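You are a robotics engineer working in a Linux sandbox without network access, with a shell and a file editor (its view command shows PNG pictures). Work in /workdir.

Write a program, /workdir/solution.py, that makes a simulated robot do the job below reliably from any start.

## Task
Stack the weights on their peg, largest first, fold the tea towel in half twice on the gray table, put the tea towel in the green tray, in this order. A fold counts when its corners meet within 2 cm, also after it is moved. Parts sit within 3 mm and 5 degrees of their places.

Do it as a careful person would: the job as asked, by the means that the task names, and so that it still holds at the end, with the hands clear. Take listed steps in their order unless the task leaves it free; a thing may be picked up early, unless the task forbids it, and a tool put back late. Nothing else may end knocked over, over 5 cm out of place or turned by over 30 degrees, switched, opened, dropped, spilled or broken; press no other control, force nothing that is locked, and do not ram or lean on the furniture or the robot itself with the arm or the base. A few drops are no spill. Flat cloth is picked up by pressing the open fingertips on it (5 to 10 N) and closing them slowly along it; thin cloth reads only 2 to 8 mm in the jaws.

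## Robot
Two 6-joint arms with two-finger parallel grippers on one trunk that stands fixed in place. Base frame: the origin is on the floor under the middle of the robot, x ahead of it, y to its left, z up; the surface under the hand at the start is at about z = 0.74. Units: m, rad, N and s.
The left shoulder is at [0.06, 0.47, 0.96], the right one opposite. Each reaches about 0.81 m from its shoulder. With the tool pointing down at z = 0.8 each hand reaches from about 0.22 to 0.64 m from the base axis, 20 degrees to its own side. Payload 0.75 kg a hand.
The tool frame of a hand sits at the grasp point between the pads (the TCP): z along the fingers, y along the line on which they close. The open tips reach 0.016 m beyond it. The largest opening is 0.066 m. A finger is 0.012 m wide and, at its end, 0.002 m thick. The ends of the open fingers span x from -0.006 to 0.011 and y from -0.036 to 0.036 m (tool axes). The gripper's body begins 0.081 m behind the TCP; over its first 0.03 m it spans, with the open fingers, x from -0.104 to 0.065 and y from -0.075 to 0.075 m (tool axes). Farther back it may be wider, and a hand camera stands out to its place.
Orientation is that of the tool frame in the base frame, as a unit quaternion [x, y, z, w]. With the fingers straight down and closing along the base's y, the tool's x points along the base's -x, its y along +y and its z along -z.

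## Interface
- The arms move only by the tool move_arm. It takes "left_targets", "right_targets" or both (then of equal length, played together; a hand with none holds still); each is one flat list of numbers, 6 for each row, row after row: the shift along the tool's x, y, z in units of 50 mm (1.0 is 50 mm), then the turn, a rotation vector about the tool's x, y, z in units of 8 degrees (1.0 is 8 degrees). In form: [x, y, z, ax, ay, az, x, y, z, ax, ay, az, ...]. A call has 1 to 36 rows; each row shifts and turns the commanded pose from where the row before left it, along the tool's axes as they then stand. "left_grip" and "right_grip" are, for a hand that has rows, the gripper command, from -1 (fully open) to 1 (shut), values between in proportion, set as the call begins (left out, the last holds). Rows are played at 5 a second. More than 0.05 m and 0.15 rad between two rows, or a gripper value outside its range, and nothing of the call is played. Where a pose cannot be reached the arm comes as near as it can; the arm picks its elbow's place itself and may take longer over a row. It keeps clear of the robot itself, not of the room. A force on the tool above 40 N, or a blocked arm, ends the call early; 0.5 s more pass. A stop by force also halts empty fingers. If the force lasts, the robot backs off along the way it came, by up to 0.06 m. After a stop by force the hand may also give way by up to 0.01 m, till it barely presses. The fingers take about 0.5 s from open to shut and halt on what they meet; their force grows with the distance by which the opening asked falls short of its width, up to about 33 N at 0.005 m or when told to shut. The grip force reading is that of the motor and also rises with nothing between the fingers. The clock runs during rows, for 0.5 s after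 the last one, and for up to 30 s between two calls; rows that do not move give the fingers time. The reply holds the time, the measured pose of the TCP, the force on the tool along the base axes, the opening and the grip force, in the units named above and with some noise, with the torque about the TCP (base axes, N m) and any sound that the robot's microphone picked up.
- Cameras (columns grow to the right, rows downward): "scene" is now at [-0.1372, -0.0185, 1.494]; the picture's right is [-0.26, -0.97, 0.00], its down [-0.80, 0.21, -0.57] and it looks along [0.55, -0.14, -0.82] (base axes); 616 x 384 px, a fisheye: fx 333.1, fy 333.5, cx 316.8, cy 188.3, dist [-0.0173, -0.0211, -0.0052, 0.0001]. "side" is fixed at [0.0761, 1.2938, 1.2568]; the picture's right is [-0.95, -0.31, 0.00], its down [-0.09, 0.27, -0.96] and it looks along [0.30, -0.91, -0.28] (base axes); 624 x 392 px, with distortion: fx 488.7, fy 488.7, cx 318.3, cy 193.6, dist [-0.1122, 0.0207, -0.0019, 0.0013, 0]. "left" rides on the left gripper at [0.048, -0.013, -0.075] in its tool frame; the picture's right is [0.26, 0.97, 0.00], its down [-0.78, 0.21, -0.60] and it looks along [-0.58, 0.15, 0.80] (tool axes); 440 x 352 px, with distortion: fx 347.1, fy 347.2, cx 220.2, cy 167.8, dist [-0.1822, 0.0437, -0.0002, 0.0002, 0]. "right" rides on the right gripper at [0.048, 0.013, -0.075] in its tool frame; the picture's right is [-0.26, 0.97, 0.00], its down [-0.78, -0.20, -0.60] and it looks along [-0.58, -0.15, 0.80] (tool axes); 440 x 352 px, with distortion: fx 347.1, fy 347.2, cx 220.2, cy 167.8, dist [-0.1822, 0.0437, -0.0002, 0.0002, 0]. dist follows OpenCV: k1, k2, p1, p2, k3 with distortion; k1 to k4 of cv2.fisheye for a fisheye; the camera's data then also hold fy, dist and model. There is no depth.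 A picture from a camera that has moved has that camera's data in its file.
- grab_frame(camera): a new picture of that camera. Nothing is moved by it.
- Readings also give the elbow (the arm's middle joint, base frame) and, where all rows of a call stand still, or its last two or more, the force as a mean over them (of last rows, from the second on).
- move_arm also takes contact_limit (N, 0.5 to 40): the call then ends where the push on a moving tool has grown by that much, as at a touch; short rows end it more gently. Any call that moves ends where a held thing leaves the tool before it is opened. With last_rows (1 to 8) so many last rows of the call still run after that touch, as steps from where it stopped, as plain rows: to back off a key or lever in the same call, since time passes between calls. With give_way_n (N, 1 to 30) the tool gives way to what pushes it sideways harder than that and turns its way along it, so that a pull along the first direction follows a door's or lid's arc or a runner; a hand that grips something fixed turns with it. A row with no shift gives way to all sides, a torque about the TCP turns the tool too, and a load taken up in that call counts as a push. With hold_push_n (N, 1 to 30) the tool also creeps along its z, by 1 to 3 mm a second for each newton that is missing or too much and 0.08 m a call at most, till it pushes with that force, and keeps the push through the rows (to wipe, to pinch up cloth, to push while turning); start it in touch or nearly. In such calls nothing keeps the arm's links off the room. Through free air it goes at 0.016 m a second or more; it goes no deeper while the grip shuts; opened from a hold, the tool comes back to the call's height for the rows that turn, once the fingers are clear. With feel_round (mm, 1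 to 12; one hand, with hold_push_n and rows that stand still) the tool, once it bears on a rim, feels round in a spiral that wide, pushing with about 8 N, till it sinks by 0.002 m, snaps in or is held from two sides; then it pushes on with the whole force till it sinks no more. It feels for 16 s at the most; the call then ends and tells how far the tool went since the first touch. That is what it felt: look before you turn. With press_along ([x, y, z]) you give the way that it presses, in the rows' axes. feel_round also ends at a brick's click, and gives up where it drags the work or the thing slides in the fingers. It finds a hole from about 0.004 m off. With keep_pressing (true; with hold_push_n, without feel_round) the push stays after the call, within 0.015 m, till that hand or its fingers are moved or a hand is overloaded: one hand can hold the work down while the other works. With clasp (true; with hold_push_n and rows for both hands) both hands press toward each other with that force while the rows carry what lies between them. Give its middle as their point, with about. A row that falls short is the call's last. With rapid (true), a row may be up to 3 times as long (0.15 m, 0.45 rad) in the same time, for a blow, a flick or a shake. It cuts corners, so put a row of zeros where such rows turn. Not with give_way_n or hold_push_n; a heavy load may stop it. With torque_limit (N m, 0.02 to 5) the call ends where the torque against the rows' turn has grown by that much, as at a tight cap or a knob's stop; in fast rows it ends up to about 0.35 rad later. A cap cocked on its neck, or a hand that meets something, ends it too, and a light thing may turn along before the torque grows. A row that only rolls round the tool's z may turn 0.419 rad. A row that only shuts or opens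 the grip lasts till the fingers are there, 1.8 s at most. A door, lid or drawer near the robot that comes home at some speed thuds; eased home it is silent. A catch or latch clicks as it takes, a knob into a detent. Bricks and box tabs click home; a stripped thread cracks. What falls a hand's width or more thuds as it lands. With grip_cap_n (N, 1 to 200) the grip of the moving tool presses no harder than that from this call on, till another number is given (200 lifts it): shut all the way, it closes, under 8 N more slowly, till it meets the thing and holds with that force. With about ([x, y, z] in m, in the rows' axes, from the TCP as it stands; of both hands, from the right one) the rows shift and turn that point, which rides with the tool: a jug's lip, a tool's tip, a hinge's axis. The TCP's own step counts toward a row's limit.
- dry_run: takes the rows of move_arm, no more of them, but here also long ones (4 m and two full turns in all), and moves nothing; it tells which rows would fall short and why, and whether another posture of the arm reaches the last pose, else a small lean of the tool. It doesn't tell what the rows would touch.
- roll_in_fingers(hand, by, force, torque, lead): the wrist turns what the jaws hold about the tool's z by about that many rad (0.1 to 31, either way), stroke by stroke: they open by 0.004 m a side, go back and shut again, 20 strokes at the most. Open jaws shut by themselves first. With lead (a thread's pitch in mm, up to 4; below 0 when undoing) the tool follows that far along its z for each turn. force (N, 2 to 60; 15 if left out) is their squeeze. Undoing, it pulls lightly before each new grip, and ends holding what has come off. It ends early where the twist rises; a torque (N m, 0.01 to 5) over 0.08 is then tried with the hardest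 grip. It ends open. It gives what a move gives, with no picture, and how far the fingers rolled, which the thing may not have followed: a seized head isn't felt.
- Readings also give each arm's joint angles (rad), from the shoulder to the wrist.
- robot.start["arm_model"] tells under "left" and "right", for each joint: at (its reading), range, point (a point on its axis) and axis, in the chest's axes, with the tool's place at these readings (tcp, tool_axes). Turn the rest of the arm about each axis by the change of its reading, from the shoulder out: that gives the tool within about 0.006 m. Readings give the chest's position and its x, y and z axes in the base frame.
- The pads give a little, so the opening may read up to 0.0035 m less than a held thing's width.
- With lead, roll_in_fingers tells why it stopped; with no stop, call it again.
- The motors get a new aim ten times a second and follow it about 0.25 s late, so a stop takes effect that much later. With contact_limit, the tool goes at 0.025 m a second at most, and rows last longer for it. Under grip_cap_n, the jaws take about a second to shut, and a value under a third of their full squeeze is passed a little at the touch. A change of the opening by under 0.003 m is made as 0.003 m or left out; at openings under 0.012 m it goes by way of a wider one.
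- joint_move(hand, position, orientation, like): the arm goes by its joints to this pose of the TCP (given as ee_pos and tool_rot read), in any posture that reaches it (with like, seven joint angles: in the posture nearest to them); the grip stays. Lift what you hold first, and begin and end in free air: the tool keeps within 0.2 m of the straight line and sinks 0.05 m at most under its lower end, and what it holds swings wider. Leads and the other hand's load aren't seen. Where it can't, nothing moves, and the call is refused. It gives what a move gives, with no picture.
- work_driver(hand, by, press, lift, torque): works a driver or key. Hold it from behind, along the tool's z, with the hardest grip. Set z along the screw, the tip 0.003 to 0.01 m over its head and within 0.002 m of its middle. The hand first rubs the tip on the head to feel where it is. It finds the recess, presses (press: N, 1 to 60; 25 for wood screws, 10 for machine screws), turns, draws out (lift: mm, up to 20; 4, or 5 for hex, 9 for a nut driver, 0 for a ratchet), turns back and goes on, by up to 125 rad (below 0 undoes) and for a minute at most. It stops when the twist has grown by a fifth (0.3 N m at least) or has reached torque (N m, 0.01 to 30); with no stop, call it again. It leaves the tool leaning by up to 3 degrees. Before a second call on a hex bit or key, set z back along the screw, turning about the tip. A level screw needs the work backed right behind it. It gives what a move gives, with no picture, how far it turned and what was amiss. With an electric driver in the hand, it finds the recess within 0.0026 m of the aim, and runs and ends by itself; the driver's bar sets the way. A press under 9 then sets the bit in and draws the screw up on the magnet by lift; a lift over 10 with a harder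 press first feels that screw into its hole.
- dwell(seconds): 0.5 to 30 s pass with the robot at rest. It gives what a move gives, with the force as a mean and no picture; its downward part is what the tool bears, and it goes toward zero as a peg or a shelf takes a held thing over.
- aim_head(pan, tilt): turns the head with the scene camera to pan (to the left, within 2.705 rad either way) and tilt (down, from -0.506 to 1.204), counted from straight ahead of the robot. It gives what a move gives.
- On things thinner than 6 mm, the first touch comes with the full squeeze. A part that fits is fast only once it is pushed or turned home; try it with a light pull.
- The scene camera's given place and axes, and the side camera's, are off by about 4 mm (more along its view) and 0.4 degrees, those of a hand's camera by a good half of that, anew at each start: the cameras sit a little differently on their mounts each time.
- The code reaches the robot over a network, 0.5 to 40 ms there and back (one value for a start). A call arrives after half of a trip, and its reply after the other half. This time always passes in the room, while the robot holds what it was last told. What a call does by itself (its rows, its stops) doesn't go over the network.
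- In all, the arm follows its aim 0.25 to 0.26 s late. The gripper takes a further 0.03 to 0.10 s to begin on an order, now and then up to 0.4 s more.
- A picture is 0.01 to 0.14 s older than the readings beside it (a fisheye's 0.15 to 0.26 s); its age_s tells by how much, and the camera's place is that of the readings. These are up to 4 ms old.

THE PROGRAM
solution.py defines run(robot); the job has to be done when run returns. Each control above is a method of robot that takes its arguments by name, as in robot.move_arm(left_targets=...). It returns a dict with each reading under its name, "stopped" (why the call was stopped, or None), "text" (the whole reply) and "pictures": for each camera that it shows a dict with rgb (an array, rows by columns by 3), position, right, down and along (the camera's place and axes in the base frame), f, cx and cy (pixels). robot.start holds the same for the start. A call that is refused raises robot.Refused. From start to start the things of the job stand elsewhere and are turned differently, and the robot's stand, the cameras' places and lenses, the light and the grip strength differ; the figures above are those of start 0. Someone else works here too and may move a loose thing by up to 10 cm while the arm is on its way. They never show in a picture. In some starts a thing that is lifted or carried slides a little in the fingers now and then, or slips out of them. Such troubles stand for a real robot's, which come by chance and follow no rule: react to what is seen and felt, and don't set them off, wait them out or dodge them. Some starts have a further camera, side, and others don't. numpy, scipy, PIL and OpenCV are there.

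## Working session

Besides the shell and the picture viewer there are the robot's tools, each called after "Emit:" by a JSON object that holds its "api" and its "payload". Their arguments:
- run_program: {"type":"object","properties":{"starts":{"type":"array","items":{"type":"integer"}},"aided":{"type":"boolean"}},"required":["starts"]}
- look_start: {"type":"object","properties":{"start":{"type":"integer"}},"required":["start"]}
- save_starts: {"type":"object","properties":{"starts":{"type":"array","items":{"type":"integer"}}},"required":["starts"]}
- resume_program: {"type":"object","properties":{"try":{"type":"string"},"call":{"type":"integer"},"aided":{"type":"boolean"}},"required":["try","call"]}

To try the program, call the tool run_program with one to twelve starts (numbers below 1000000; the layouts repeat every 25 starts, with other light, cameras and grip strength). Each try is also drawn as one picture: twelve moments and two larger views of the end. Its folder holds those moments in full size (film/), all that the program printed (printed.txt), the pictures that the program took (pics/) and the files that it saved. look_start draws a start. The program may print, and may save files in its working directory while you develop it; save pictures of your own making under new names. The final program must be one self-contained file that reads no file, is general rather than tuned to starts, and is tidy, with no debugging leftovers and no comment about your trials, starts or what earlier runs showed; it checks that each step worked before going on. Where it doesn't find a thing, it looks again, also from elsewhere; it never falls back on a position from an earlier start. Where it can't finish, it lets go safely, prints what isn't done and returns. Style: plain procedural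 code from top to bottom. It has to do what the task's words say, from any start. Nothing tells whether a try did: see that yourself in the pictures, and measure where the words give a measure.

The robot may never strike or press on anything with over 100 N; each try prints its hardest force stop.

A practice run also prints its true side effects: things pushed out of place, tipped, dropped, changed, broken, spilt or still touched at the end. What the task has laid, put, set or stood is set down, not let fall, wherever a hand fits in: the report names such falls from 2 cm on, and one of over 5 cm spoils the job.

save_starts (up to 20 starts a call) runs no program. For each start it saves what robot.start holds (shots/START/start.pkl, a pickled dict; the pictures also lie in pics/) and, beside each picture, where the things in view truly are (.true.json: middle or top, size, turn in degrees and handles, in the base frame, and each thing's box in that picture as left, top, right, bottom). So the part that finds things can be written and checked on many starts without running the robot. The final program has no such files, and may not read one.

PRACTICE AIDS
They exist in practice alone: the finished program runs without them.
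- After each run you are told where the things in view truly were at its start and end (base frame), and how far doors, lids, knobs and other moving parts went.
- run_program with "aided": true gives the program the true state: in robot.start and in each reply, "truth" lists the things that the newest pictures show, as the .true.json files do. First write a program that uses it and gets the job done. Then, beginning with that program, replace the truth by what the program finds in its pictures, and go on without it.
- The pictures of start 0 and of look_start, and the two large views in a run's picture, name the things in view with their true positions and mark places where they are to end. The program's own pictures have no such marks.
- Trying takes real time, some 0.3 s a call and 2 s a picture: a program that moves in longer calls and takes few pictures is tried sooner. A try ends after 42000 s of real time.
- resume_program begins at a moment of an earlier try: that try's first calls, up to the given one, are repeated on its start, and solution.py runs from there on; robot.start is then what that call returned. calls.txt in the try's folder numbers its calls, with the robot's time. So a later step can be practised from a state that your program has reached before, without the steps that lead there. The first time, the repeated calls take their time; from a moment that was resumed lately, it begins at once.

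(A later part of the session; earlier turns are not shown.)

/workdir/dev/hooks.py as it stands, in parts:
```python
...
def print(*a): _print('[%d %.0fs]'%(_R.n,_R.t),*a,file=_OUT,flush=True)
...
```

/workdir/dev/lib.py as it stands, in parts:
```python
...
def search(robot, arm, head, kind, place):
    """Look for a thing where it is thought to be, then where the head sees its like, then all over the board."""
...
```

```bash
cd /workdir && cmp solution.py final_065.py && echo same && wc -l solution.py && ls && ls src dev
```

```text
same
1741 solution.py
bak
dev
exp
final_046.py
final_050.py
final_065.py
out.txt
pics
runs
shots
solution.py
src
src_033
src_037
src_045
src_046
src_049
src_050
src_051
src_052
src_056
src_065
start0
view
dev:
build.py
cal007.pkl
cfit.py
cross007.pkl
csum.py
ed.py
fake.py
geo.py
hooks.py
kn.py
layouts.py
lib.py
lint.py
mkh.py
mkknown.py
mkresume.py
mont.py
pv.py
rep.py
res.sh
rv.py
show.py
sp.py
t_aim.py
t_aim2.py
t_board.py
t_body.py
t_cal.py
t_col.py
t_cr.py
t_de.py
t_dn.py
t_e.py
t_f1.py
t_far.py
t_fd.py
t_fit.py
t_fit2.py
t_fit3.py
t_fk2.py
t_fl.py
t_g.py
t_gd.py
t_hc.py
t_hc2.py
t_ho.py
t_in.py
t_k.py
t_lay.py
t_moved.py
t_opt.py
t_ov.py
t_p.py
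t_pin.py
t_reach.py
t_reg.py
t_reg2.py
t_reg3.py
t_rg.py
t_sd.py
t_sd2.py
t_sk.py
t_towel.py
t_tray.py
t_tray2.py
t_tray3.py
t_v.py
t_w.py
t_w2.py
t_x.py
t_y.py
tags.py
tg.py
truepose.py
up.py
wsum.py
zoom.py

src:
10_head.py
20_geom.py
30_motion.py
35_scene.py
36_stripes.py
40_calib.py
45_solids.py
50_weights.py
60_towel.py
70_main.py
```

```bash
cd /workdir && wc -l src/* && cat src/*towel* 2>/dev/null | head -5; ls runs | tail -60
```

```text
   54 src/10_head.py
  213 src/20_geom.py
  155 src/30_motion.py
  132 src/35_scene.py
   27 src/36_stripes.py
  215 src/40_calib.py
  137 src/45_solids.py
  372 src/50_weights.py
  449 src/60_towel.py
   27 src/70_main.py
 1781 total
# ---------------------------------------------------------------- holding cloth

def holds_cloth(arm):
    return 0.0008 < arm["width"] < 0.012

054_start225
054_start230
054_start233
054_start234
054_start235
054_start237
054_start239
054_start60
055_start213
055_start217
055_start233
055_start240
055_start241
055_start243
055_start247
055_start60
056_start242
056_start244
056_start245
056_start246
056_start248
056_start249
056_start250
056_start251
056_start252
056_start253
056_start254
056_start260
057_start252
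058_start252
059_start252
060_start252
061_start252
062_start252
063_start252
064_start252
065_start255
065_start256
065_start257
065_start258
065_start259
065_start261
065_start262
065_start263
065_start264
065_start265
065_start266
065_start268
066_start267
066_start269
066_start270
066_start271
066_start272
066_start273
066_start274
066_start275
066_start276
066_start277
066_start278
066_start279
```

```bash
cd /workdir && cat src/60_towel.py
```

```text
# ---------------------------------------------------------------- holding cloth

def holds_cloth(arm):
    return 0.0008 < arm["width"] < 0.012


def press_down(robot, arms, push):
    """Lower the fingertips till each hand pushes with about that force."""
    stiffness = np.array([43, 265, 227, 78, 37, 10.0])
    for attempt in range(5):
        plans = []
        for arm in arms:
            lack = push - (arm["force"][2] if attempt else 2.0)
            if abs(lack) > 2.5:
                aim = inverse(arm, arm["aim"], arm["q"])
                step = forward(arm, arm["q"])[1][:3].T @ (-min(lack, 12) * UP) / stiffness
                plans.append((arm, [forward(arm, aim + part * step)[0] for part in (0.35, 0.7, 1.0)]))
        if not plans:
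            break
        demand(play(robot, plans))


def feel_down(robot, arm):
    """Lower the hand in small steps till it touches something."""
    limit = max(arm["force"][2], 2.0) + 6.0
    for _ in range(8):
        demand(play(robot, [(arm, [shifted(arm["aim"], -depth * UP) for depth in (0.002, 0.004)])]))
        if arm["force"][2] > limit:
            break


def close_slowly(robot, arms, widths):
    """Close the jaws step by step. Returns whether nothing slipped on the way."""
    aims, smooth = [(arm, [arm["aim"]]) for arm in arms], True
    for width in widths:
        if play(robot, aims, [width] * len(arms), grip_cap_n=30):
            play(robot, aims, [width] * len(arms))
            smooth = False
    return smooth


def drag_cloth(robot, arm, point, shift, yaw):
    """Press the open fingertips on the cloth and slide it over the table."""
    pose = leaned_out(arm, on_table(point), attitude(yaw), np.cross(UP, heading(yaw)), 0.02)
    go(robot, arm, shifted(pose, 0.17 * UP), shifted(pose, 0.04 * UP), width=0.05)
    go(robot, arm, shifted(pose, 0.008 * UP), speed=0.06)
    press_down(robot, [arm], 9)
    play(robot, [(arm, [shifted(arm["aim"], part * shift) for part in np.linspace(0.1, 1, 10)])])
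    go(robot, arm, shifted(arm["pose"], 0.04 * UP), speed=0.06)
    park(robot, [arm])


def rolled(out, roll, lean=0.0):
    """Tool axes that close along `out`, with the hand tipped over that way by `roll` and the fingers leaning ahead."""
    return turn(roll * np.cross(UP, out)) @ attitude(bearing(np.cross(UP, out)), lean)


# ---------------------------------------------------------------- folding the towel

def flat_towel_crossings(picture):
    """The crossings of the stripes as [left, right] of [near, far], or None."""
    towel = find_flat_towel(picture)
    if towel is None:
        return None
    along = towel["axes"][0] * np.sign(towel["axes"][0][1])
    across = np.cross(along, UP)
    found = [find_crossing(picture, towel["middle"] + side * (TOWEL_LENGTH / 2 - STRIPE_INSET) * along
                           + far * (TOWEL_WIDTH / 2 - STRIPE_INSET) * across, along, across)
             for side in (1, -1) for far in (-1, 1)]
    hidden = [k for k, place in enumerate(found) if place is None]
    if len(hidden) > 1:
        return None
    for k in hidden:
        found[k] = found[k ^ 1] + found[k ^ 2] - found[k ^ 3]
    return np.reshape(found, (2, 2, 3))


def pinch_middle_line(robot, arms, head, stack):
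    """Pinch the flat towel at both ends of its long middle line. Returns the picture taken beforehand."""
    for push, opening in ((13, 0.041), (14, 0.043), (15, 0.044), (16, 0.045), (17, 0.046), (18, 0.047)):
        park(robot, arms)
        picture = scene_picture(robot, head)
        crossings = flat_towel_crossings(picture)
        if crossings is None:
            look_aside(robot, picture)
            continue
        along = unit(crossings[0].mean(0) - crossings[1].mean(0))
        across = np.cross(along, UP)
        rucks = CROSSING_SPAN - (crossings[:, 1] - crossings[:, 0]) @ across
        print('rucks', mm(rucks))  #D
        if rucks.max() > 0.011:
            k = rucks.argmax()
            drag_cloth(robot, arms[k], crossings[k, 0], -(rucks[k] + 0.012) * across, bearing(across))
            continue
        grasps = []
        for arm, ends, side, inset, lean in zip(arms, crossings, (1, -1), (PINCH_INSET - 0.0015, PINCH_INSET), (0.2, 0.5)):
            point = on_table(ends.mean(0) + 0.002 * across + side * (STRIPE_INSET - inset) * along)
            poses = [leaned_out(arm, point, attitude(bearing(-side * along), lean - less), across, 0.02)
                     for less in np.arange(0, 0.55, 0.1)]
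            grasps.append((arm, max(poses, key=lambda pose: min(hand_gap(pose, opening, stack), 0.01))))
            print('gaps', mm([hand_gap(pose, opening, stack) for pose in poses]))  #D
        report(robot, arms, 'flat', [carry(pose, FINGERTIPS) for _, pose in grasps])  #D
        demand(travel(robot, [(arm, [shifted(pose, 0.17 * UP), shifted(pose, 0.06 * UP)]) for arm, pose in grasps],
                      widths=[opening] * 2))
        check = scene_picture(robot, head)
        if all(find_crossing(check, place, along, across, 0.005) is None for place in crossings[:, 0]):
            continue
        demand(travel(robot, [(arm, [shifted(pose, 0.006 * UP)]) for arm, pose in grasps], speed=0.08))
        press_down(robot, arms, push)
        smooth = close_slowly(robot, arms, [*np.linspace(opening, 0.014, 4)[1:], 0.0])
        report(robot, arms, 'pinch')  #D
        if smooth and all(holds_cloth(arm) for arm in arms):
            return picture
        set_jaws(robot, arms, opening)
    raise Trouble("could not pinch the flat towel")


def fold_lengthwise(robot, arms, corner):
    """Lift the towel by its middle line and lay it down doubled, with its open right corners at the given place."""
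    left, right = (fingertips(arm) for arm in arms)
    square = turn(np.cross(unit(left - right), LEFT)[2] * UP)
    starts = [corner - 0.04 * AHEAD + (PINCH_INSET + span) * LEFT for span in (np.linalg.norm(left - right), 0.0)]
    holds = [(arm, on_table(fingertips(arm)), start, square @ arm["pose"][:3, :3]) for arm, start in zip(arms, starts)]
    demand(travel(robot, [(arm, [leaned_out(arm, here + lift, axes, AHEAD) for lift in ([0, 0, 0.12], [-0.02, 0, 0.2])])
                          for arm, here, _, axes in holds], speed=0.1))
    demand(travel(robot, [(arm, [leaned_out(arm, start + [-0.015, 0, 0.2], axes)]) for arm, _, start, axes in holds],
                  speed=0.12, rest=2))
    report(robot, arms, 'hang', [fingertips(arm) for arm in arms])  #D
    slope = [[-0.015, 0, 0.157], [0.01, 0, 0.14], [0.058, 0, 0.13], [0.16, 0, 0.027], [0.178, 0, 0.013]]
    demand(travel(robot, [(arm, [leaned_out(arm, start + step, axes, AHEAD) for step in slope])
                          for arm, _, start, axes in holds], speed=0.1))
    report(robot, arms, 'fold1')  #D
    if not all(holds_cloth(arm) for arm in arms):
        raise Trouble("the towel slipped from the fingers during the first fold")


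def take_right_end(robot, arms, corner):
    """Stand the strip's right end on edge; the left hand holds it up while the right slides down to clamp both layers."""
    left, right = arms
    hinge = unit(corner - on_table(fingertips(left)))
    upward, inward, _ = turn(hinge * 1.5).T
    normal = np.cross(inward, upward)
    foot = corner + 0.006 * UP
    lying, standing = right["pose"], frame(foot, pointing(0.81 * inward - 0.58 * upward, -normal))
    go(robot, right, *[tips_at(foot + turn(hinge * 1.5 * part) @ [0.145, PINCH_INSET, 0], between(lying, standing, part)[:3, :3])
                       for part in (0.25, 0.5, 0.75, 1.0)], speed=0.1)
    set_jaws(robot, [left], OPENING, rows=1)
    crease, fingers = foot + 0.045 * inward + 0.133 * upward, -0.64 * inward - 0.76 * upward
    clamp = leaned_out(left, crease, pointing(fingers, normal), unit(np.cross(fingers, crease - left["shoulder"])), 0.0)
    back = -clamp[:3, 2]
    go(robot, left, shifted(left["pose"], 0.12 * UP), shifted(clamp, 0.07 * back + 0.03 * UP),
       shifted(clamp, 0.05 * back), speed=0.15)
    go(robot, left, shifted(clamp, -0.003 * inward), speed=0.08)
    close_slowly(robot, [left], [0.02, 0.0])
    if not holds_cloth(left):
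        raise Trouble("the left hand missed the towel's crease")
    level = frame(foot, pointing(np.cos(END_LEAN) * inward + np.sin(END_LEAN) * upward, -normal))

    def astride(depth, height, part=1.0):
        return tips_at(foot + depth * inward + height * upward + 0.004 * normal, between(standing, level, part)[:3, :3])

    for depth, least in ((0.034, 0.0019), (0.047, 0.0019), (0.057, 0.0018), (0.047, 0.0017)):
        set_jaws(robot, [right], 0.055, rows=1)
        report(robot, arms, 'r-open')  #D
        go(robot, right, astride(depth - 0.003, 0.122, 0.6), astride(depth, 0.102), speed=0.07)
        set_jaws(robot, [right], 0.018, rows=1)
        report(robot, arms, 'r-mid')  #D
        go(robot, right, astride(END_DEPTH, END_HOLD), speed=0.05)
        report(robot, arms, 'r-in')  #D
        close_slowly(robot, [right], [0.0, 0.0])
        report(robot, arms, 'r-shut')  #D
        if holds_cloth(right) and right["width"] > least:
            break
        set_jaws(robot, [right], OPENING, rows=1)
        go(robot, right, astride(-0.03, END_HOLD), astride(-0.03, 0.16, 0.5), astride(PINCH_INSET, 0.16, 0.5), speed=0.1)
    else:
        raise Trouble("the right hand missed the towel's end")
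    set_jaws(robot, [left], OPENING, rows=1)
    go(robot, left, shifted(left["pose"], 0.05 * back + 0.03 * UP),
       frame([corner[0] + 0.08, 0.2, TABLE_Z + 0.16], attitude(-np.pi / 2, 0.4)))


def end_offset(picture, arm, across):
    """How far the held end's crossing is seen from its usual place under the fingertips."""
    usual = fingertips(arm) - 0.0275 * across - 0.011 * UP
    place = find_crossing(picture, usual, UP, across, 0.02)
    return np.zeros(3) if place is None else place - usual


def fold_across(robot, arms, head, target):
    """Draw the strip by its right end till the left corners lie at the target, then lay that end onto them."""
    (left, right), out = arms, -LEFT

    def hold(point, roll=0.0):
        return leaned_out(right, point, rolled(out, roll, END_LEAN))

    def crossing_near(point, height, radius):
        place = find_crossing(scene_picture(robot, head), on_table(point, height), out, np.cross(UP, out), radius)
        if place is None:
            place = find_crossing(hand_picture(robot, left), on_table(point, height), out, np.cross(UP, out), radius)
        return place

    def over(point, way, height):
        aside = offset @ across
        return hold(on_table(point + (0.03 - aside) * across + (way - 0.45 * aside + 0.8 * offset[2]) * out, height))

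    top = on_table(target + END_HOLD * AHEAD + 0.274 * out, 0.24)
    go(robot, right, hold(on_table(fingertips(right) + 0.04 * LEFT + 0.05 * AHEAD, 0.14), 0.9), hold(top, 0.2), speed=0.1)
    for _ in range(4):
        lower = crossing_near(target + 0.04 * AHEAD + 0.02 * out, 0.003, 0.07)
        if lower is None or not holds_cloth(right):
            raise Trouble("lost the towel while drawing it into place")
        lack = (target + 0.034 * out - lower) @ out
        report(robot, arms, 'up')  #D
        if lack < 0.006:
            break
        top = top + lack * out
        go(robot, right, hold(top, 0.2), speed=0.1)
    out = stripe_way(scene_picture(robot, head), lower, out)
    across, offset = np.cross(UP, out), np.zeros(3)
    go(robot, right, over(lower, 0.206, 0.2), over(lower, 0.148, 0.15), speed=0.1)
    first = end_offset(hand_picture(robot, left), right, across)
    offset = first if abs(first @ across) < 0.012 else offset
    print('out', mm(out), 'held', mm(first))  #D
    go(robot, right, over(lower, 0.196, 0.19), over(lower, 0.138, 0.15), over(lower, 0.078, 0.09), speed=0.1, rest=2)
    picture = hand_picture(robot, left)
    report(robot, arms, 'half')  #D
    second, moved = end_offset(picture, right, across), crossing_near(lower, 0.003, 0.02)
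    # Stripes that wander between the two looks belong to a drooping corner.
    offset = second if abs((second - first) @ across) < 0.0035 else offset
    lower = lower if moved is None else moved
    seen = find_crossing(picture, lower, out, across, 0.006)
    print('aim', seen is not None and mm(seen - lower), mm(offset), mm(second))  #D
    aim = lower if seen is None else lower + ((seen - lower) @ across) * across
    go(robot, right, over(aim, 0.025, 0.035), over(aim, 0.01, 0.019), speed=0.06)
    settle(robot, [(right, over(aim, 0.01, 0.019))], within=0.0015, tries=3)
    hand_picture(robot, arms[0])  #D
    report(robot, arms, 'down', [fingertips(right) - carry(over(aim, 0.01, 0.019), FINGERTIPS), right['force'] / 1000])  #D
    set_jaws(robot, [right], OPENING, rows=1)
    go(robot, right, over(aim, 0.01, 0.07), over(aim, 0.1, 0.15), speed=0.1)
    report(robot, arms, 'fold2')  #D
    upper = crossing_near(lower, 0.007, 0.035)
    if upper is None or not lies_smooth(scene_picture(robot, head), upper, out):
        return smooth_out(robot, arms, head, on_table(lower, 0.007), out)
    if np.linalg.norm((upper - lower)[:2]) > 0.02:
        raise Trouble("the towel's corners do not meet")
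    return upper, out


def fold_towel(robot, arms, head, stand):
    """Fold the towel twice, clear of the tray and the stack. Returns where its stripes cross and the way to its last crease."""
    picture = pinch_middle_line(robot, arms, head, stack_points(stand, len(WEIGHTS)))
    tray, edge = find_tray(picture), find_table_edge(picture)
    rim = box_points(tray, TRAY_HALF, TRAY_HEIGHT) if tray else np.zeros((0, 3))
    for near in np.arange(0.31, 0.235, -0.01):
        bound = rim[rim[:, 0] < near + 0.18, 1].max(initial=-1.0)
        if bound < -0.34 or near < edge + 0.025:
            break
    end = max(-0.21, bound + 0.01, -0.17 - max(0.0, near - 0.26))
    if stand[0, 3] < near + 0.26:
        end = min(end, stand[1, 3] - 0.07 - TOWEL_LENGTH)
    corner = on_table([max(near, 0.265), end])
    wrist = near + END_HOLD - arms[1]["wrist"] * np.sin(END_LEAN) - arms[1]["shoulder"][0]
    limit = arms[1]["shoulder"][1] + np.sqrt((REACH - 0.008) ** 2 - wrist ** 2) + END_DEPTH
    print('plan', edge, near, bound, end, limit)  #D
    fold_lengthwise(robot, arms, corner)
    take_right_end(robot, arms, corner)
    return fold_across(robot, arms, head, on_table([near, np.clip(bound + 0.36, limit - 0.03, limit)]))


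# ---------------------------------------------------------------- into the tray

def take_crease(robot, arm, crease, out, roll, clearance):
    """Slide the lower finger under the crease of the folded towel and close the jaws on all layers."""
    axes = rolled(out, roll)
    side = np.array([0, -np.sign(axes[2, 1]) / 2, 0])

    def lower_tip_at(depth, height, width=OPENING):
        return frame(on_table(crease - depth * out, height) - axes @ (FINGERTIPS + width * side), axes)

    zigzag = (0.004, 0.01), (0.013, -0.01), (0.021, 0.01), (0.028, -0.01), (0.03, 0.01), (0.03, 0.0)
    go(robot, arm, lower_tip_at(-0.014, 0.1), width=OPENING)
    go(robot, arm, lower_tip_at(-0.014, 0.012), speed=0.1)
    feel_down(robot, arm)
    height = carry(arm["pose"], FINGERTIPS + OPENING * side)[2] - TABLE_Z + clearance
    go(robot, arm, lower_tip_at(-0.014, height), speed=0.05, free=False)
    settle(robot, [(arm, lower_tip_at(-0.014, height))])
    report(robot, [arm], 't-ready', [crease, height * UP])  #D
    for _ in range(3):
        strokes = [shifted(lower_tip_at(depth, height), sway * np.cross(UP, out)) for depth, sway in zigzag]
        if not try_go(robot, arm, *strokes, speed=0.025, free=False, contact_limit=12):
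            break
        height += 0.002
        go(robot, arm, shifted(arm["pose"], 0.004 * UP), speed=0.05, free=False)
    report(robot, [arm], 't-in')  #D
    for width, depth, lift in ((0.04, 0.032, 0.012), (0.018, 0.035, 0.022), (0.0, 0.037, 0.03)):
        pose = lower_tip_at(depth, height + lift, width)
        for _ in range(2):
            if not try_go(robot, arm, pose, width=width, speed=0.05, rest=0, free=False, grip_cap_n=30):
                break
    set_jaws(robot, [arm], 0.0, rows=1)
    report(robot, [arm], 't-shut')  #D
    return holds_cloth(arm)


def release_crease(robot, arm, out):
    set_jaws(robot, [arm], OPENING, rows=1)
    go(robot, arm, shifted(arm["pose"], 0.045 * out), speed=0.06)


def trailing(path, way):
    """The direction that a towel, drawn along this path like a trailer, has at each of its points."""
    ways = []
    for start, end in zip(path, path[1:]):
        for _ in range(20):
            way = unit(0.14 * way + (end - start) / 20)
        ways.append(way)
    return ways


def path_into(tray, here, way):
    """Waypoints and the hand's directions by which the towel is drawn over the tray's short side and ends up along the tray."""
    middle, axis = tray["middle"], tray["axis"]
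    across, choices = np.cross(UP, axis), []
    for before in (0.135, 0.1, 0.07):
        for swerve in np.arange(-0.06, 0.061, 0.01):
            path = [here, middle - before * axis + swerve * across, middle + 0.02 * axis + 0.6 * swerve * across,
                    middle + CREASE_PLACE * axis]
            ways = trailing(path, way)
            path[-1] = path[-1] + CREASE_PLACE * (ways[-1] @ across + CREASE_STEER / 2) * across
            cost = max(0.15, abs(ways[-1] @ across)) + abs(swerve) - 0.5 * before + max(0.0, 0.35 - unit(path[1] - here) @ way)
            choices.append((cost, path[1:], [ways[0], *(turn(CREASE_STEER * UP) @ way for way in ways[1:])]))
    return min(choices, key=lambda choice: choice[0])[1:]


def grasp_folded(robot, arms, head, crossing, out):
    """Take the folded towel by its last crease, having drawn it away from the tray if the hand has no room. Returns the tray."""
    (left, right), misses = arms, 0
    for attempt in range(8):
        park(robot, arms)
        picture = scene_picture(robot, head)
        tray, found = find_tray(picture), find_crossing(picture, crossing, out, np.cross(UP, out), 0.12)
        if tray is None or found is None:
            look_aside(robot, picture)
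            continue
        crossing, out = found, stripe_way(picture, found, out)
        across = np.cross(UP, out)
        crease = on_table(crossing + 0.036 * across + 0.178 * out)
        rim = box_points(tray, TRAY_HALF, TRAY_HEIGHT) - crease
        room = (rim @ out)[np.abs(rim @ across) < 0.045].min(initial=1.0)
        print('room', room, mm(out))  #D
        if room < 0.12 and attempt < 3:
            drag_cloth(robot, left, crossing + 0.025 * across, (room - 0.165) * out, bearing(out))
            crossing = crossing + 0.7 * (room - 0.165) * out
            report(robot, arms, 'nudged')  #D
            continue
        held = take_crease(robot, right, crease, out, np.interp(room, [0.075, 0.15], [0.65, 1.0]), 0.001 if misses else 0.003)
        picture = scene_picture(robot, head)
        found = find_crossing(picture, crossing - 0.015 * out, out, across, 0.025)
        shoved = 0.0 if found is None else (crossing - found) @ out
        print('shoved', mm(shoved))  #D
        if held and shoved < 0.008 + 0.003 * misses:
            return find_tray(picture, tray)
        misses += 1
        release_crease(robot, right, out)
    raise Trouble("could not grasp the folded towel")


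def held_crease(arm):
    """Where the hand holds the folded towel's crease, and the way that the crease faces."""
    return on_table(fingertips(arm)), -heading(bearing(arm["pose"][:3, 2]))


def crease_at(arm, point, height, way, roll):
    """The pose that holds the crease over a point; to reach it, the crease tilts first and then the hand rolls less."""
    for give in np.arange(0, CREASE_TILT + roll, 0.03):
        axes = turn(min(give, CREASE_TILT) * way) @ rolled(way, min(roll, roll + CREASE_TILT - give))
        if overreach(arm, tips_at(on_table(point, height), axes)) < -0.01:
            break
    return leaned_out(arm, on_table(point, height), axes)


def lies_smooth(picture, crossing, out):
    """Whether the folded towel is plain beside its stripes; a corner that is turned over shows its own stripes there."""
    out = stripe_way(picture, crossing, out)
    aside = np.r_[-0.034:-0.018:0.002, 0.018:0.08:0.002][:, None] * np.cross(UP, out)
    plain = crossing + np.arange(0.022, 0.1, 0.002)[:, None, None] * out + aside
    green = sample(greenness(balanced(picture["rgb"])), project(picture, plain)) > 0.11
    print('stray green', green.mean().round(3))  #D
    return green.mean() < 0.012


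def smooth_out(robot, arms, head, crossing, out):
    """Raise the folded towel's crease till a turned-over corner tips back, and lay it down again. Returns how it lies."""
    right = arms[1]
    for height in (0.125, 0.14, 0.155):
        grasp_folded(robot, arms, head, crossing, out)
        (here, out), grasp = held_crease(right), right["pose"]
        go(robot, right, crease_at(right, here - 0.5 * height * out, height, out, 0.6), speed=0.12, rest=3)
        report(robot, arms, 'raised')  #D
        go(robot, right, shifted(grasp, 0.02 * out + 0.015 * UP), shifted(grasp, 0.02 * out), speed=0.12)
        release_crease(robot, right, out)
        park(robot, arms)
        report(robot, arms, 'relaid')  #D
        picture, across = scene_picture(robot, head), np.cross(UP, out)
        crossing = on_table(here - 0.036 * across - 0.121 * out, 0.007)
        found = find_crossing(picture, crossing, out, across, 0.06)
        if found is not None and lies_smooth(picture, found, out):
            return found, out
    raise Trouble("a corner of the folded towel stays turned over")


def lies_in_tray(picture, tray):
    """Whether the tray's middle is covered and its rim is bare."""
    tray = find_tray(picture, tray)
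    points = box_points(tray, TRAY_HALF - 0.004, TRAY_HEIGHT - 0.004)
    green = sample(greenness(balanced(picture["rgb"])), project(picture, points[None]))[0] > 0.15
    depth = depth_in(tray, TRAY_HALF, points)
    print('in tray', green[depth < 0.009].mean(), green[depth > 0.05].mean())  #D
    return green[depth < 0.009].mean() > 0.8 and green[depth > 0.05].mean() < 0.3


def put_in_tray(robot, arms, head, crossing, out):
    """Draw the folded towel by its crease over the tray's rim, low and briskly so that its layers keep together."""
    right, tray = arms[1], grasp_folded(robot, arms, head, crossing, out)

    def carry_through(stations, speed):
        go(robot, right, *[crease_at(right, *station) for station in stations], speed=speed)

    here, out = held_crease(right)
    (gate, inside, end), ways = path_into(tray, here, out)
    way = ways[2]
    carry_through([(here + 0.03 * unit(gate - here), 0.06, out, 0.7), (gate, 0.065, ways[0], 0.7), (inside, 0.06, ways[1], 0.7),
                   (end - 0.003 * way, 0.05, way, 0.65)], 0.16)
    report(robot, [right], 't-end', [gate, inside, end, *ways])  #D
    seen = find_tray(scene_picture(robot, head), tray)
    if np.linalg.norm(seen["middle"] - tray["middle"]) > 0.025:
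        lifted, tray, way = (end - 0.15 * way, 0.26, way, 0.2), seen, seen["axis"]
        end = tray["middle"] + CREASE_PLACE * way
        slope = (0.2, 0.26), (0.19, 0.21), (0.0, 0.06)
        carry_through([lifted, *[(end - back * way, height, way, 0.2) for back, height in slope]], 0.1)
    carry_through([(end, 0.03, way, 0.3), (end, 0.017, way, 0.2)], 0.08)
    report(robot, [right], 't-down')  #D
    set_jaws(robot, [right], 0.03, rows=1)
    carry_through([(end + 0.005 * way, 0.035, way, 0.2), (end + 0.01 * way, 0.1, way, 0.2)], 0.08)
    park(robot, arms)
    report(robot, [right], 'tray')  #D
    if not lies_in_tray(scene_picture(robot, head), tray):
        raise Trouble("the towel does not lie within the tray")
```

```bash
cd /workdir && cat dev/t_p.py dev/tg.py dev/hooks.py dev/sp.py dev/build.py; cat src/70_main.py src/10_head.py
```

```text
# corner positions in the packet frame at the tags, relative to C0
from tg import *
for r,T in each(sys.argv[1]):
    if 'tray' not in T: continue
    o=[r.replace('_start',':')]
    for t in sys.argv[2].split(','):
        if t not in T: o.append(t+' -'); continue
        C=T[t]['C']; c=np.array(T[t]['T']['centre'])
        y=unit((C.mean(0)-c)*[1,1,0]); y=turn(-.62*UP)@y; x=np.cross(y,UP); D=(C-C[0])@np.c_[x,y]
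        o.append(t+' '+' '.join('%3d,%3d'%tuple(np.round(D[k]*1000)) for k in(3,1,2))+' s%.0f'%(1000*np.linalg.norm(C[:,None]-C,axis=2).max()))
    print(' | '.join(o),'yaw%.0f'%np.degrees(bearing(x)), 'nudged' in T)
from kn import *
import glob
def tagsof(r):
    f=f'/tmp/tg_{r}.pkl'
    try: return pickle.load(open(f,'rb'))
    except Exception:
        arms,P,tags=cpics(r); pickle.dump(tags,open(f,'wb')); return tags
def each(runs):
    for d in sorted(sum((glob.glob(f'/workdir/runs/{r}_start*') for r in runs.split(',')),[])):
        lib.print=lambda *a:0
        yield d[14:],tagsof(d[14:])
# ---- dev hooks
import pickle as _pk, traceback as _tb, time as _time
_LOG=[]
_VARS={11:1,12:2,3:1,24:2,1:1,5:2,13:1,7:2,8:1,16:2,20:1,23:2}
_OUT=open('out.txt','w'); _print=print
def print(*a): _print('[%d %.0fs]'%(_R.n,_R.t),*a,file=_OUT,flush=True)
def note(tag,**kw):
    import copy
    _LOG.append(('note',tag,copy.deepcopy(kw)))
class _Rob:
    def __init__(s,r): s._r=r; s.start=r.start; s.Refused=r.Refused; s.n=0; s.t=0; s.truth={t['name']:t for t in r.start.get('truth',[])}
    def __getattr__(s,n):
        def f(**kw):
            r=getattr(s._r,n)(**kw); s.n+=1; s.last=r
            s.t=r.get('time_s',s.t)
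            s.truth.update({t['name']:t for t in r.get('truth',[])})
            _LOG.append((n,kw,r))
            if r.get('stopped'): print('   [call %d stopped: %s]'%(s.n,r['stopped']))
            for k in r:
                if 'sound' in k or 'heard' in k or 'reach' in k: print('   [call %d %s: %s]'%(s.n,k,r[k]))
            return r
        return f
_run=run
def run(robot):
    global _R,VAR
    _t={t['name']:t for t in robot.start.get('truth',[])}.get('blue pattern weight'); _L={0: [0.38, 0.424], 1: [0.6, 0.478], 2: [0.34, 0.391], 3: [0.366, 0.374], 4: [0.33, 0.34], 5: [0.335, 0.278], 6: [0.395, 0.423], 7: [0.425, 0.473], 8: [0.297, 0.421], 9: [0.456, 0.31], 10: [0.453, 0.34], 11: [0.549, 0.372], 12: [0.345, 0.386], 13: [0.484, 0.282], 14: [0.313, 0.407], 15: [0.32, 0.391], 16: [0.293, 0.385], 17: [0.281, 0.365], 18: [0.306, 0.373], 19: [0.326, 0.388], 20: [0.293, 0.388], 21: [0.299, 0.386], 22: [0.387, 0.432], 23: [0.285, 0.384], 24: [0.301, 0.292]}
    VAR=_VARS.get(min(_L,key=lambda s:np.abs(np.array(_L[s])-_t['centre'][:2]).sum()) if _t else -1,1)
    np.set_printoptions(suppress=True,linewidth=200,precision=4)
    _LOG.append(('start',{},robot.start)); t0=_time.time(); _R=_Rob(robot)
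    print('VAR',VAR)
    try: _run(_R)
    except Exception: print(_tb.format_exc()); _print(_tb.format_exc()[-400:])
    for n,k,r in _LOG[1:]:
        for p in (r.get('pictures') or {}).values() if n!='note' else []:
            if isinstance(p.get('rgb'),np.ndarray): p['jpg']=cv2.imencode('.jpg',p.pop('rgb')[...,::-1],[cv2.IMWRITE_JPEG_QUALITY,96,cv2.IMWRITE_JPEG_SAMPLING_FACTOR,cv2.IMWRITE_JPEG_SAMPLING_FACTOR_444])[1].tobytes()
    _pk.dump(_LOG,open('log.pkl','wb'))
    print('real %.0f s, cpu %.0f s'%(_time.time()-t0,_time.process_time()))

def mm(v): return str(np.round(np.asarray(v)*1000).astype(int).tolist()).replace(' ','')
def report(robot,arms,tag,extra=None):
    if 'tea towel' not in robot.truth: print('**',tag,[round(a['width']*1000,1) for a in arms],'' if extra is None else mm(extra)); return
    robot.grab_frame(camera='right'); robot.grab_frame(camera='scene')
    T=robot.truth['tea towel']; C=np.array(T['own_corners'])
    print('**',tag,'pairs',mm([C[0]-C[3],C[1]-C[2]]),'e',mm((C[0]+C[3]-C[1]-C[2])/2),'spread',mm(np.linalg.norm(C[:,None]-C,axis=2).max()),'at',mm((C[0]+C[3])[:2]/2),T['top_z'],T['lies_open'],[round(a['width']*1000,1) for a in arms],'' if extra is None else mm(extra))

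def wreport(robot,arm,tag,kind,pose,stand=None):
    f=lambda v:str((np.asarray(v)*1000).round(1).tolist()).replace(' ','')
    note('w',what=tag,kind=kind,pose=pose,stand=stand,hand=arm['pose'])
    s=['##',tag,kind,'w%.1f'%(arm['width']*1000),'F',str(arm['force'].round().astype(int).tolist()).replace(' ','')]
    if tag in('held','over','at'): h=np.linalg.inv(arm['pose'])@pose; s+=['inhand',f(h[:3,3]),np.degrees(h[:2,2]).round(1)]
    if stand is not None: s+=['est',f((np.linalg.inv(stand)@pose)[:3,3])]
    if 'peg stand' in robot.truth:
        if tag in('over','in','seat','hover','set'): robot.grab_frame(camera='scene' if tag=='over' else 'left')
        t=robot.truth.get('peg stand' if kind=='stand' else kind+' pattern weight')
        if t:
            s+=['err',f(carry(pose,[0,0,.046*(kind=='stand')])-t['centre']),'tilt %.0f/%d'%(np.degrees(np.arccos(pose[2,2])),t['tilt'])]
            if stand is not None: S=robot.truth['peg stand']; s+=['true',mm(np.array(t['centre'])-S['centre']+[0,0,.046]),S['tilt']]
    print(*s)
import numpy as np,sys
for l in sys.stdin:
    s,c=l.split(None,1); C=np.array(eval(c))*1000; D=np.linalg.norm(C[:,None]-C,axis=2)
    print(s,'max %.1f'%D.max(),'| 03 %.0f 12 %.0f 01 %.0f 23 %.0f 02 %.0f 13 %.0f'%(D[0,3],D[1,2],D[0,1],D[2,3],D[0,2],D[1,3]))
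import sys,glob,os
os.chdir('/workdir')
parts=[open(f).read().strip('\n') for f in sorted(glob.glob('src/*.py'))]
lib='\n\n\n'.join(parts)+'\n'
open('dev/lib.py','w').write(lib+'\ndef note(*a,**k): pass\n')
if len(sys.argv)>1 and sys.argv[1]=='final':
    lib='\n'.join(l for l in lib.split('\n') if not l.rstrip().endswith('#D'))
    open('solution.py','w').write(lib)
elif len(sys.argv)>1:
    extra=''.join('\n\n'+open(f).read() for f in sys.argv[1:] if f!='dev')
    open('solution.py','w').write(lib+extra+'\n\n'+open('dev/hooks.py').read())
# ---------------------------------------------------------------- the job

def let_go(robot, arms):
    """Set down whatever the hands hold and take them away."""
    for arm in arms:
        if arm["squeeze"] > 3 and arm["width"] > 0.0008:
            ease_down(robot, arm, shifted(arm["pose"], on_table(fingertips(arm), 0.01) - fingertips(arm)))
            set_jaws(robot, [arm], min(OPENING, arm["width"] + 0.02))
    park(robot, arms)


def run(robot):
    arms = [make_arm(robot, hand) for hand in ("left", "right")]
    undone = ["stacking the weights", "folding the tea towel", "putting the tea towel in the tray"]
    try:
        head = calibrate(robot, arms)
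        note('cal', arms=arms, head=head)  #D
        stand = stack_weights(robot, arms[0], head)
        note('stand', stand=stand)  #D
        undone.pop(0)
        crossing, out = fold_towel(robot, arms, head, stand)
        undone.pop(0)
        put_in_tray(robot, arms, head, crossing, out)
        print("The weights are stacked and the folded tea towel lies in the tray.")
    except (Trouble, robot.Refused, ValueError, cv2.error) as trouble:
        print(f"Not done: {', '.join(undone)} ({trouble}).")
        let_go(robot, arms)
"""Stack the ring weights on their peg, fold the tea towel twice and lay it in the green tray.

The arms and cameras are first calibrated on the towel's stripes. The left hand then threads the weights, measuring each
weight and the peg with its camera. Both hands lift the towel by its middle line for the first fold; the right hand lays
one end onto the other for the second fold and draws the folded towel into the tray.

Poses are 4 x 4 matrices in the base frame unless said otherwise. Units are m, rad, N and s.
"""
import cv2
import numpy as np
from scipy.linalg import block_diag
from scipy.optimize import least_squares
from scipy.spatial.transform import Rotation

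AHEAD, LEFT, UP = np.eye(3)
TABLE_Z = 0.74

# The robot; points on the hand are in the tool frame.
JOINTS = [0, 1, 3, 4, 5, 6]
REACH = 0.585
OPENING = 0.066
FINGERTIPS = np.array([0.003, 0.0, 0.016])
FINGER_CORNER = np.array([0.009, 0.033, 0.016])
HAND_OUTLINE = np.array([[-0.104, 0.0, -0.1], [0.065, 0.0, -0.1], [0.0, -0.075, -0.1], [0.0, 0.075, -0.1]])
TRUNK_FRONT = 0.178
BEARING_FORCE = 14
HEAD_TILT = 0.88

# The weights, largest first, their stand and the board under it. Hues are (middle, spread) in degrees.
WEIGHTS = ["blue", "orange", "purple", "yellow", "red"]
RADIUS = dict(blue=0.029, orange=0.0255, purple=0.022, yellow=0.0185, red=0.015, stand=0.04)
HUE = dict(blue=(222, 15), orange=(24, 8), purple=(264, 17), yellow=(52, 9), red=(2, 12), stand=(26, 8))
THICKNESS, BORE = 0.014, 0.006
BASE_HEIGHT, PEG_TOP, PEG_RADIUS = 0.012, 0.092, 0.005
WEIGHT_HOLD = np.array([0.003, 0.0, 0.0113])
LEAN_ALLOWANCE = 0.005
SAFE_HEIGHT = 0.14
BOARD_HALF = np.array([0.15, 0.095])
BOARD_HEIGHT = 0.009

# The towel, its double stripes, and how it is held for the first fold, for the second, and on its way into the tray.
TOWEL_LENGTH, TOWEL_WIDTH = 0.443, 0.316
STRIPE, STRIPE_INSET, CROSSING_SPAN = 0.0067, 0.043, 0.2365
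PINCH_INSET = 0.0145
END_HOLD, END_DEPTH, END_LEAN = 0.07, 0.029, -0.2
CREASE_PLACE, CREASE_TILT, CREASE_STEER = 0.073, 0.33, -0.16

# The tray.
TRAY_HALF = np.array([0.135, 0.115])
TRAY_HEIGHT = 0.03


class Trouble(Exception):
    """A step of the job could not be done."""
```

```bash
cd /workdir && ls runs | sed 's/_start.*//' | uniq -c | tail -30; cat > dev/t_ws.py <<'E'
import glob,re,sys
rows=[]
for d in sorted(glob.glob('/workdir/runs/0[3-6]*_start*/out.txt')):
    L=open(d).read().split('\n')
    def last(tag):
        x=[l for l in L if '** '+tag+' ' in l and 'spread' in l]
        return x[-1] if x else None
    a,b,c=last('fold2'),last('t-shut'),last('tray')
    if not(a and b and c): continue
    sp=lambda l:int(re.search(r'spread (\d+)',l).group(1))
    w=float(re.findall(r'\[([\d.]+)\]',b)[0])
    sh=[l.split('shoved')[1].strip() for l in L if 'shoved' in l]
    rows.append((w,d.split('/')[-2],sp(a),sp(b),sp(c),sh))
for r in sorted(rows): print(*r)
E
python3 dev/t_ws.py
```

```text
     12 037
      1 038
      1 039
      1 040
      1 041
      1 042
      1 043
      1 044
     12 045
     12 046
     12 047
     12 048
     12 049
     12 050
     12 051
     12 052
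     12 053
      8 054
      8 055
     12 056
      1 057
      1 058
      1 059
      1 060
      1 061
      1 062
      1 063
      1 064
     12 065
     12 066
1.8 030_start44 15 16 25 []
1.9 030_start40 18 18 38 []
2.0 031_start39 11 11 16 []
2.3 030_start34 14 14 21 []
2.4 030_start38 16 16 17 []
2.5 030_start46 13 14 23 []
2.6 030_start43 13 13 15 []
2.8 051_start205 13 14 17 ['-1']
2.9 030_start32 20 19 21 []
2.9 031_start36 41 41 35 []
2.9 033_start61 17 16 15 []
2.9 037_start84 15 15 21 []
2.9 049_start168 14 14 13 ['0']
2.9 053_start239 13 13 15 ['-1']
3.0 030_start45 14 14 16 []
3.0 031_start35 15 15 20 []
3.0 033_start51 17 17 15 []
3.0 047_start161 13 12 14 ['-1']
3.0 048_start184 16 16 19 ['-1']
3.0 048_start190 14 14 14 ['-1']
3.0 049_start164 13 12 14 ['9', '-1']
3.0 049_start170 13 13 13 ['0']
3.0 049_start182 13 13 15 ['0']
3.0 049_start199 12 13 14 ['-1']
3.0 051_start157 12 11 11 ['-1']
3.0 051_start214 13 13 18 ['2']
3.0 051_start216 16 16 17 ['-1']
3.0 051_start217 12 12 16 ['0']
3.0 051_start218 12 13 13 ['0']
3.0 053_start229 13 13 16 ['0']
3.0 053_start232 12 12 12 ['1']
3.0 053_start238 13 13 14 ['0']
3.0 056_start246 13 13 14 ['-1']
3.0 056_start249 14 14 16 ['4']
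3.1 030_start33 15 15 14 []
3.1 031_start25 20 19 22 []
3.1 033_start57 12 11 13 []
3.1 049_start172 16 16 17 ['0']
3.1 051_start211 14 14 15 ['-1']
3.1 051_start213 20 18 17 ['0']
3.1 053_start237 14 14 16 ['-2']
3.1 056_start260 13 13 17 ['0']
3.2 030_start27 22 18 16 []
3.2 031_start65 20 20 22 []
3.2 037_start90 15 15 19 []
3.2 045_start100 18 18 15 []
3.2 045_start108 20 19 16 []
3.2 047_start151 14 13 16 ['11', '-1']
3.2 048_start154 15 13 14 ['-2']
3.2 051_start208 21 20 19 ['-1']
3.2 052_start208 21 22 19 ['0']
3.3 049_start166 15 15 14 ['0']
3.3 052_start225 18 18 18 ['0']
3.4 030_start26 39 37 16 []
3.4 047_start158 14 15 17 ['0']
3.5 031_start31 16 16 12 []
3.5 047_start156 12 13 21 ['-1']
3.5 048_start150 18 18 11 ['15', '-1']
3.5 048_start156 13 13 14 ['-1']
3.5 048_start160 17 17 19 ['-2']
3.5 056_start250 13 12 13 ['0']
5.2 031_start37 187 184 187 []
5.3 048_start153 13 13 13 ['-1']
5.3 056_start253 12 12 13 ['1']
5.4 048_start155 18 18 18 ['-1']
5.5 033_start58 18 18 19 []
5.5 045_start113 17 18 18 []
5.8 049_start167 16 16 16 ['0']
5.9 033_start53 16 16 13 []
5.9 033_start63 15 15 20 []
5.9 045_start102 12 12 16 []
5.9 048_start152 13 14 16 ['0']
5.9 052_start228 12 12 14 ['0']
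6.0 037_start56 16 14 15 []
6.0 048_start183 18 18 16 ['0']
6.0 051_start219 13 13 16 ['0']
6.2 037_start54 16 15 17 []
6.2 045_start109 15 14 17 []
6.2 045_start110 14 15 17 []
6.2 045_start115 14 13 14 []
6.2 049_start157 13 13 15 ['-2']
6.2 056_start248 12 12 18 ['-1']
6.3 031_start47 17 18 18 []
6.3 037_start52 13 12 15 []
6.3 047_start165 13 13 16 ['0']
6.3 052_start213 13 13 15 ['0']
6.3 052_start227 14 14 15 ['-1']
6.3 056_start245 14 14 14 ['0']
6.4 045_start105 15 13 15 []
6.4 053_start236 14 14 15 ['0']
6.5 031_start30 17 15 15 []
6.5 037_start72 13 13 15 []
6.5 051_start212 13 12 15 ['-2']
6.5 051_start215 13 12 15 ['-2']
6.5 056_start242 14 14 16 ['-1']
6.6 045_start123 17 15 16 []
6.7 045_start117 14 12 14 []
6.7 047_start126 14 14 16 ['-2']
6.7 056_start244 13 14 13 ['-1']
6.7 056_start252 104 105 14 ['-2']
6.8 033_start41 14 13 14 []
6.8 033_start70 20 22 20 []
6.8 037_start68 13 13 16 []
6.8 045_start121 14 13 12 []
6.8 053_start230 14 14 16 ['0']
6.8 053_start233 12 12 13 ['-1']
6.9 033_start55 15 12 17 []
6.9 037_start69 14 14 19 []
6.9 047_start149 15 15 18 ['0']
6.9 056_start254 14 14 17 ['-1']
7.0 033_start48 17 18 20 []
7.0 033_start62 13 13 15 []
7.0 047_start144 13 13 16 ['-1']
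7.0 049_start185 14 14 18 ['-1']
7.0 052_start223 14 14 16 ['0']
7.0 053_start226 14 13 18 ['-3']
7.0 053_start234 12 12 15 ['0']
7.1 037_start71 14 13 18 []
7.1 053_start231 12 12 14 ['-1']
7.2 031_start74 17 16 16 []
7.2 033_start99 18 15 14 []
7.2 047_start159 12 12 16 ['0']
7.3 047_start174 16 16 15 ['0']
7.3 052_start220 13 12 15 ['-1']
7.4 031_start28 54 54 42 []
7.4 052_start216 14 14 15 ['0']
7.5 052_start226 21 21 22 ['0']
7.6 047_start169 15 16 16 ['-1']
7.7 031_start59 13 14 18 []
7.7 048_start162 15 13 16 ['-2']
7.8 049_start171 14 14 16 ['0']
7.8 052_start222 12 13 14 ['0']
7.8 052_start224 13 14 15 ['0']
8.0 056_start251 13 13 14 ['0']
8.3 052_start221 13 12 17 ['0']
8.4 045_start114 14 14 15 []
9.2 047_start173 18 18 18 ['0']
```

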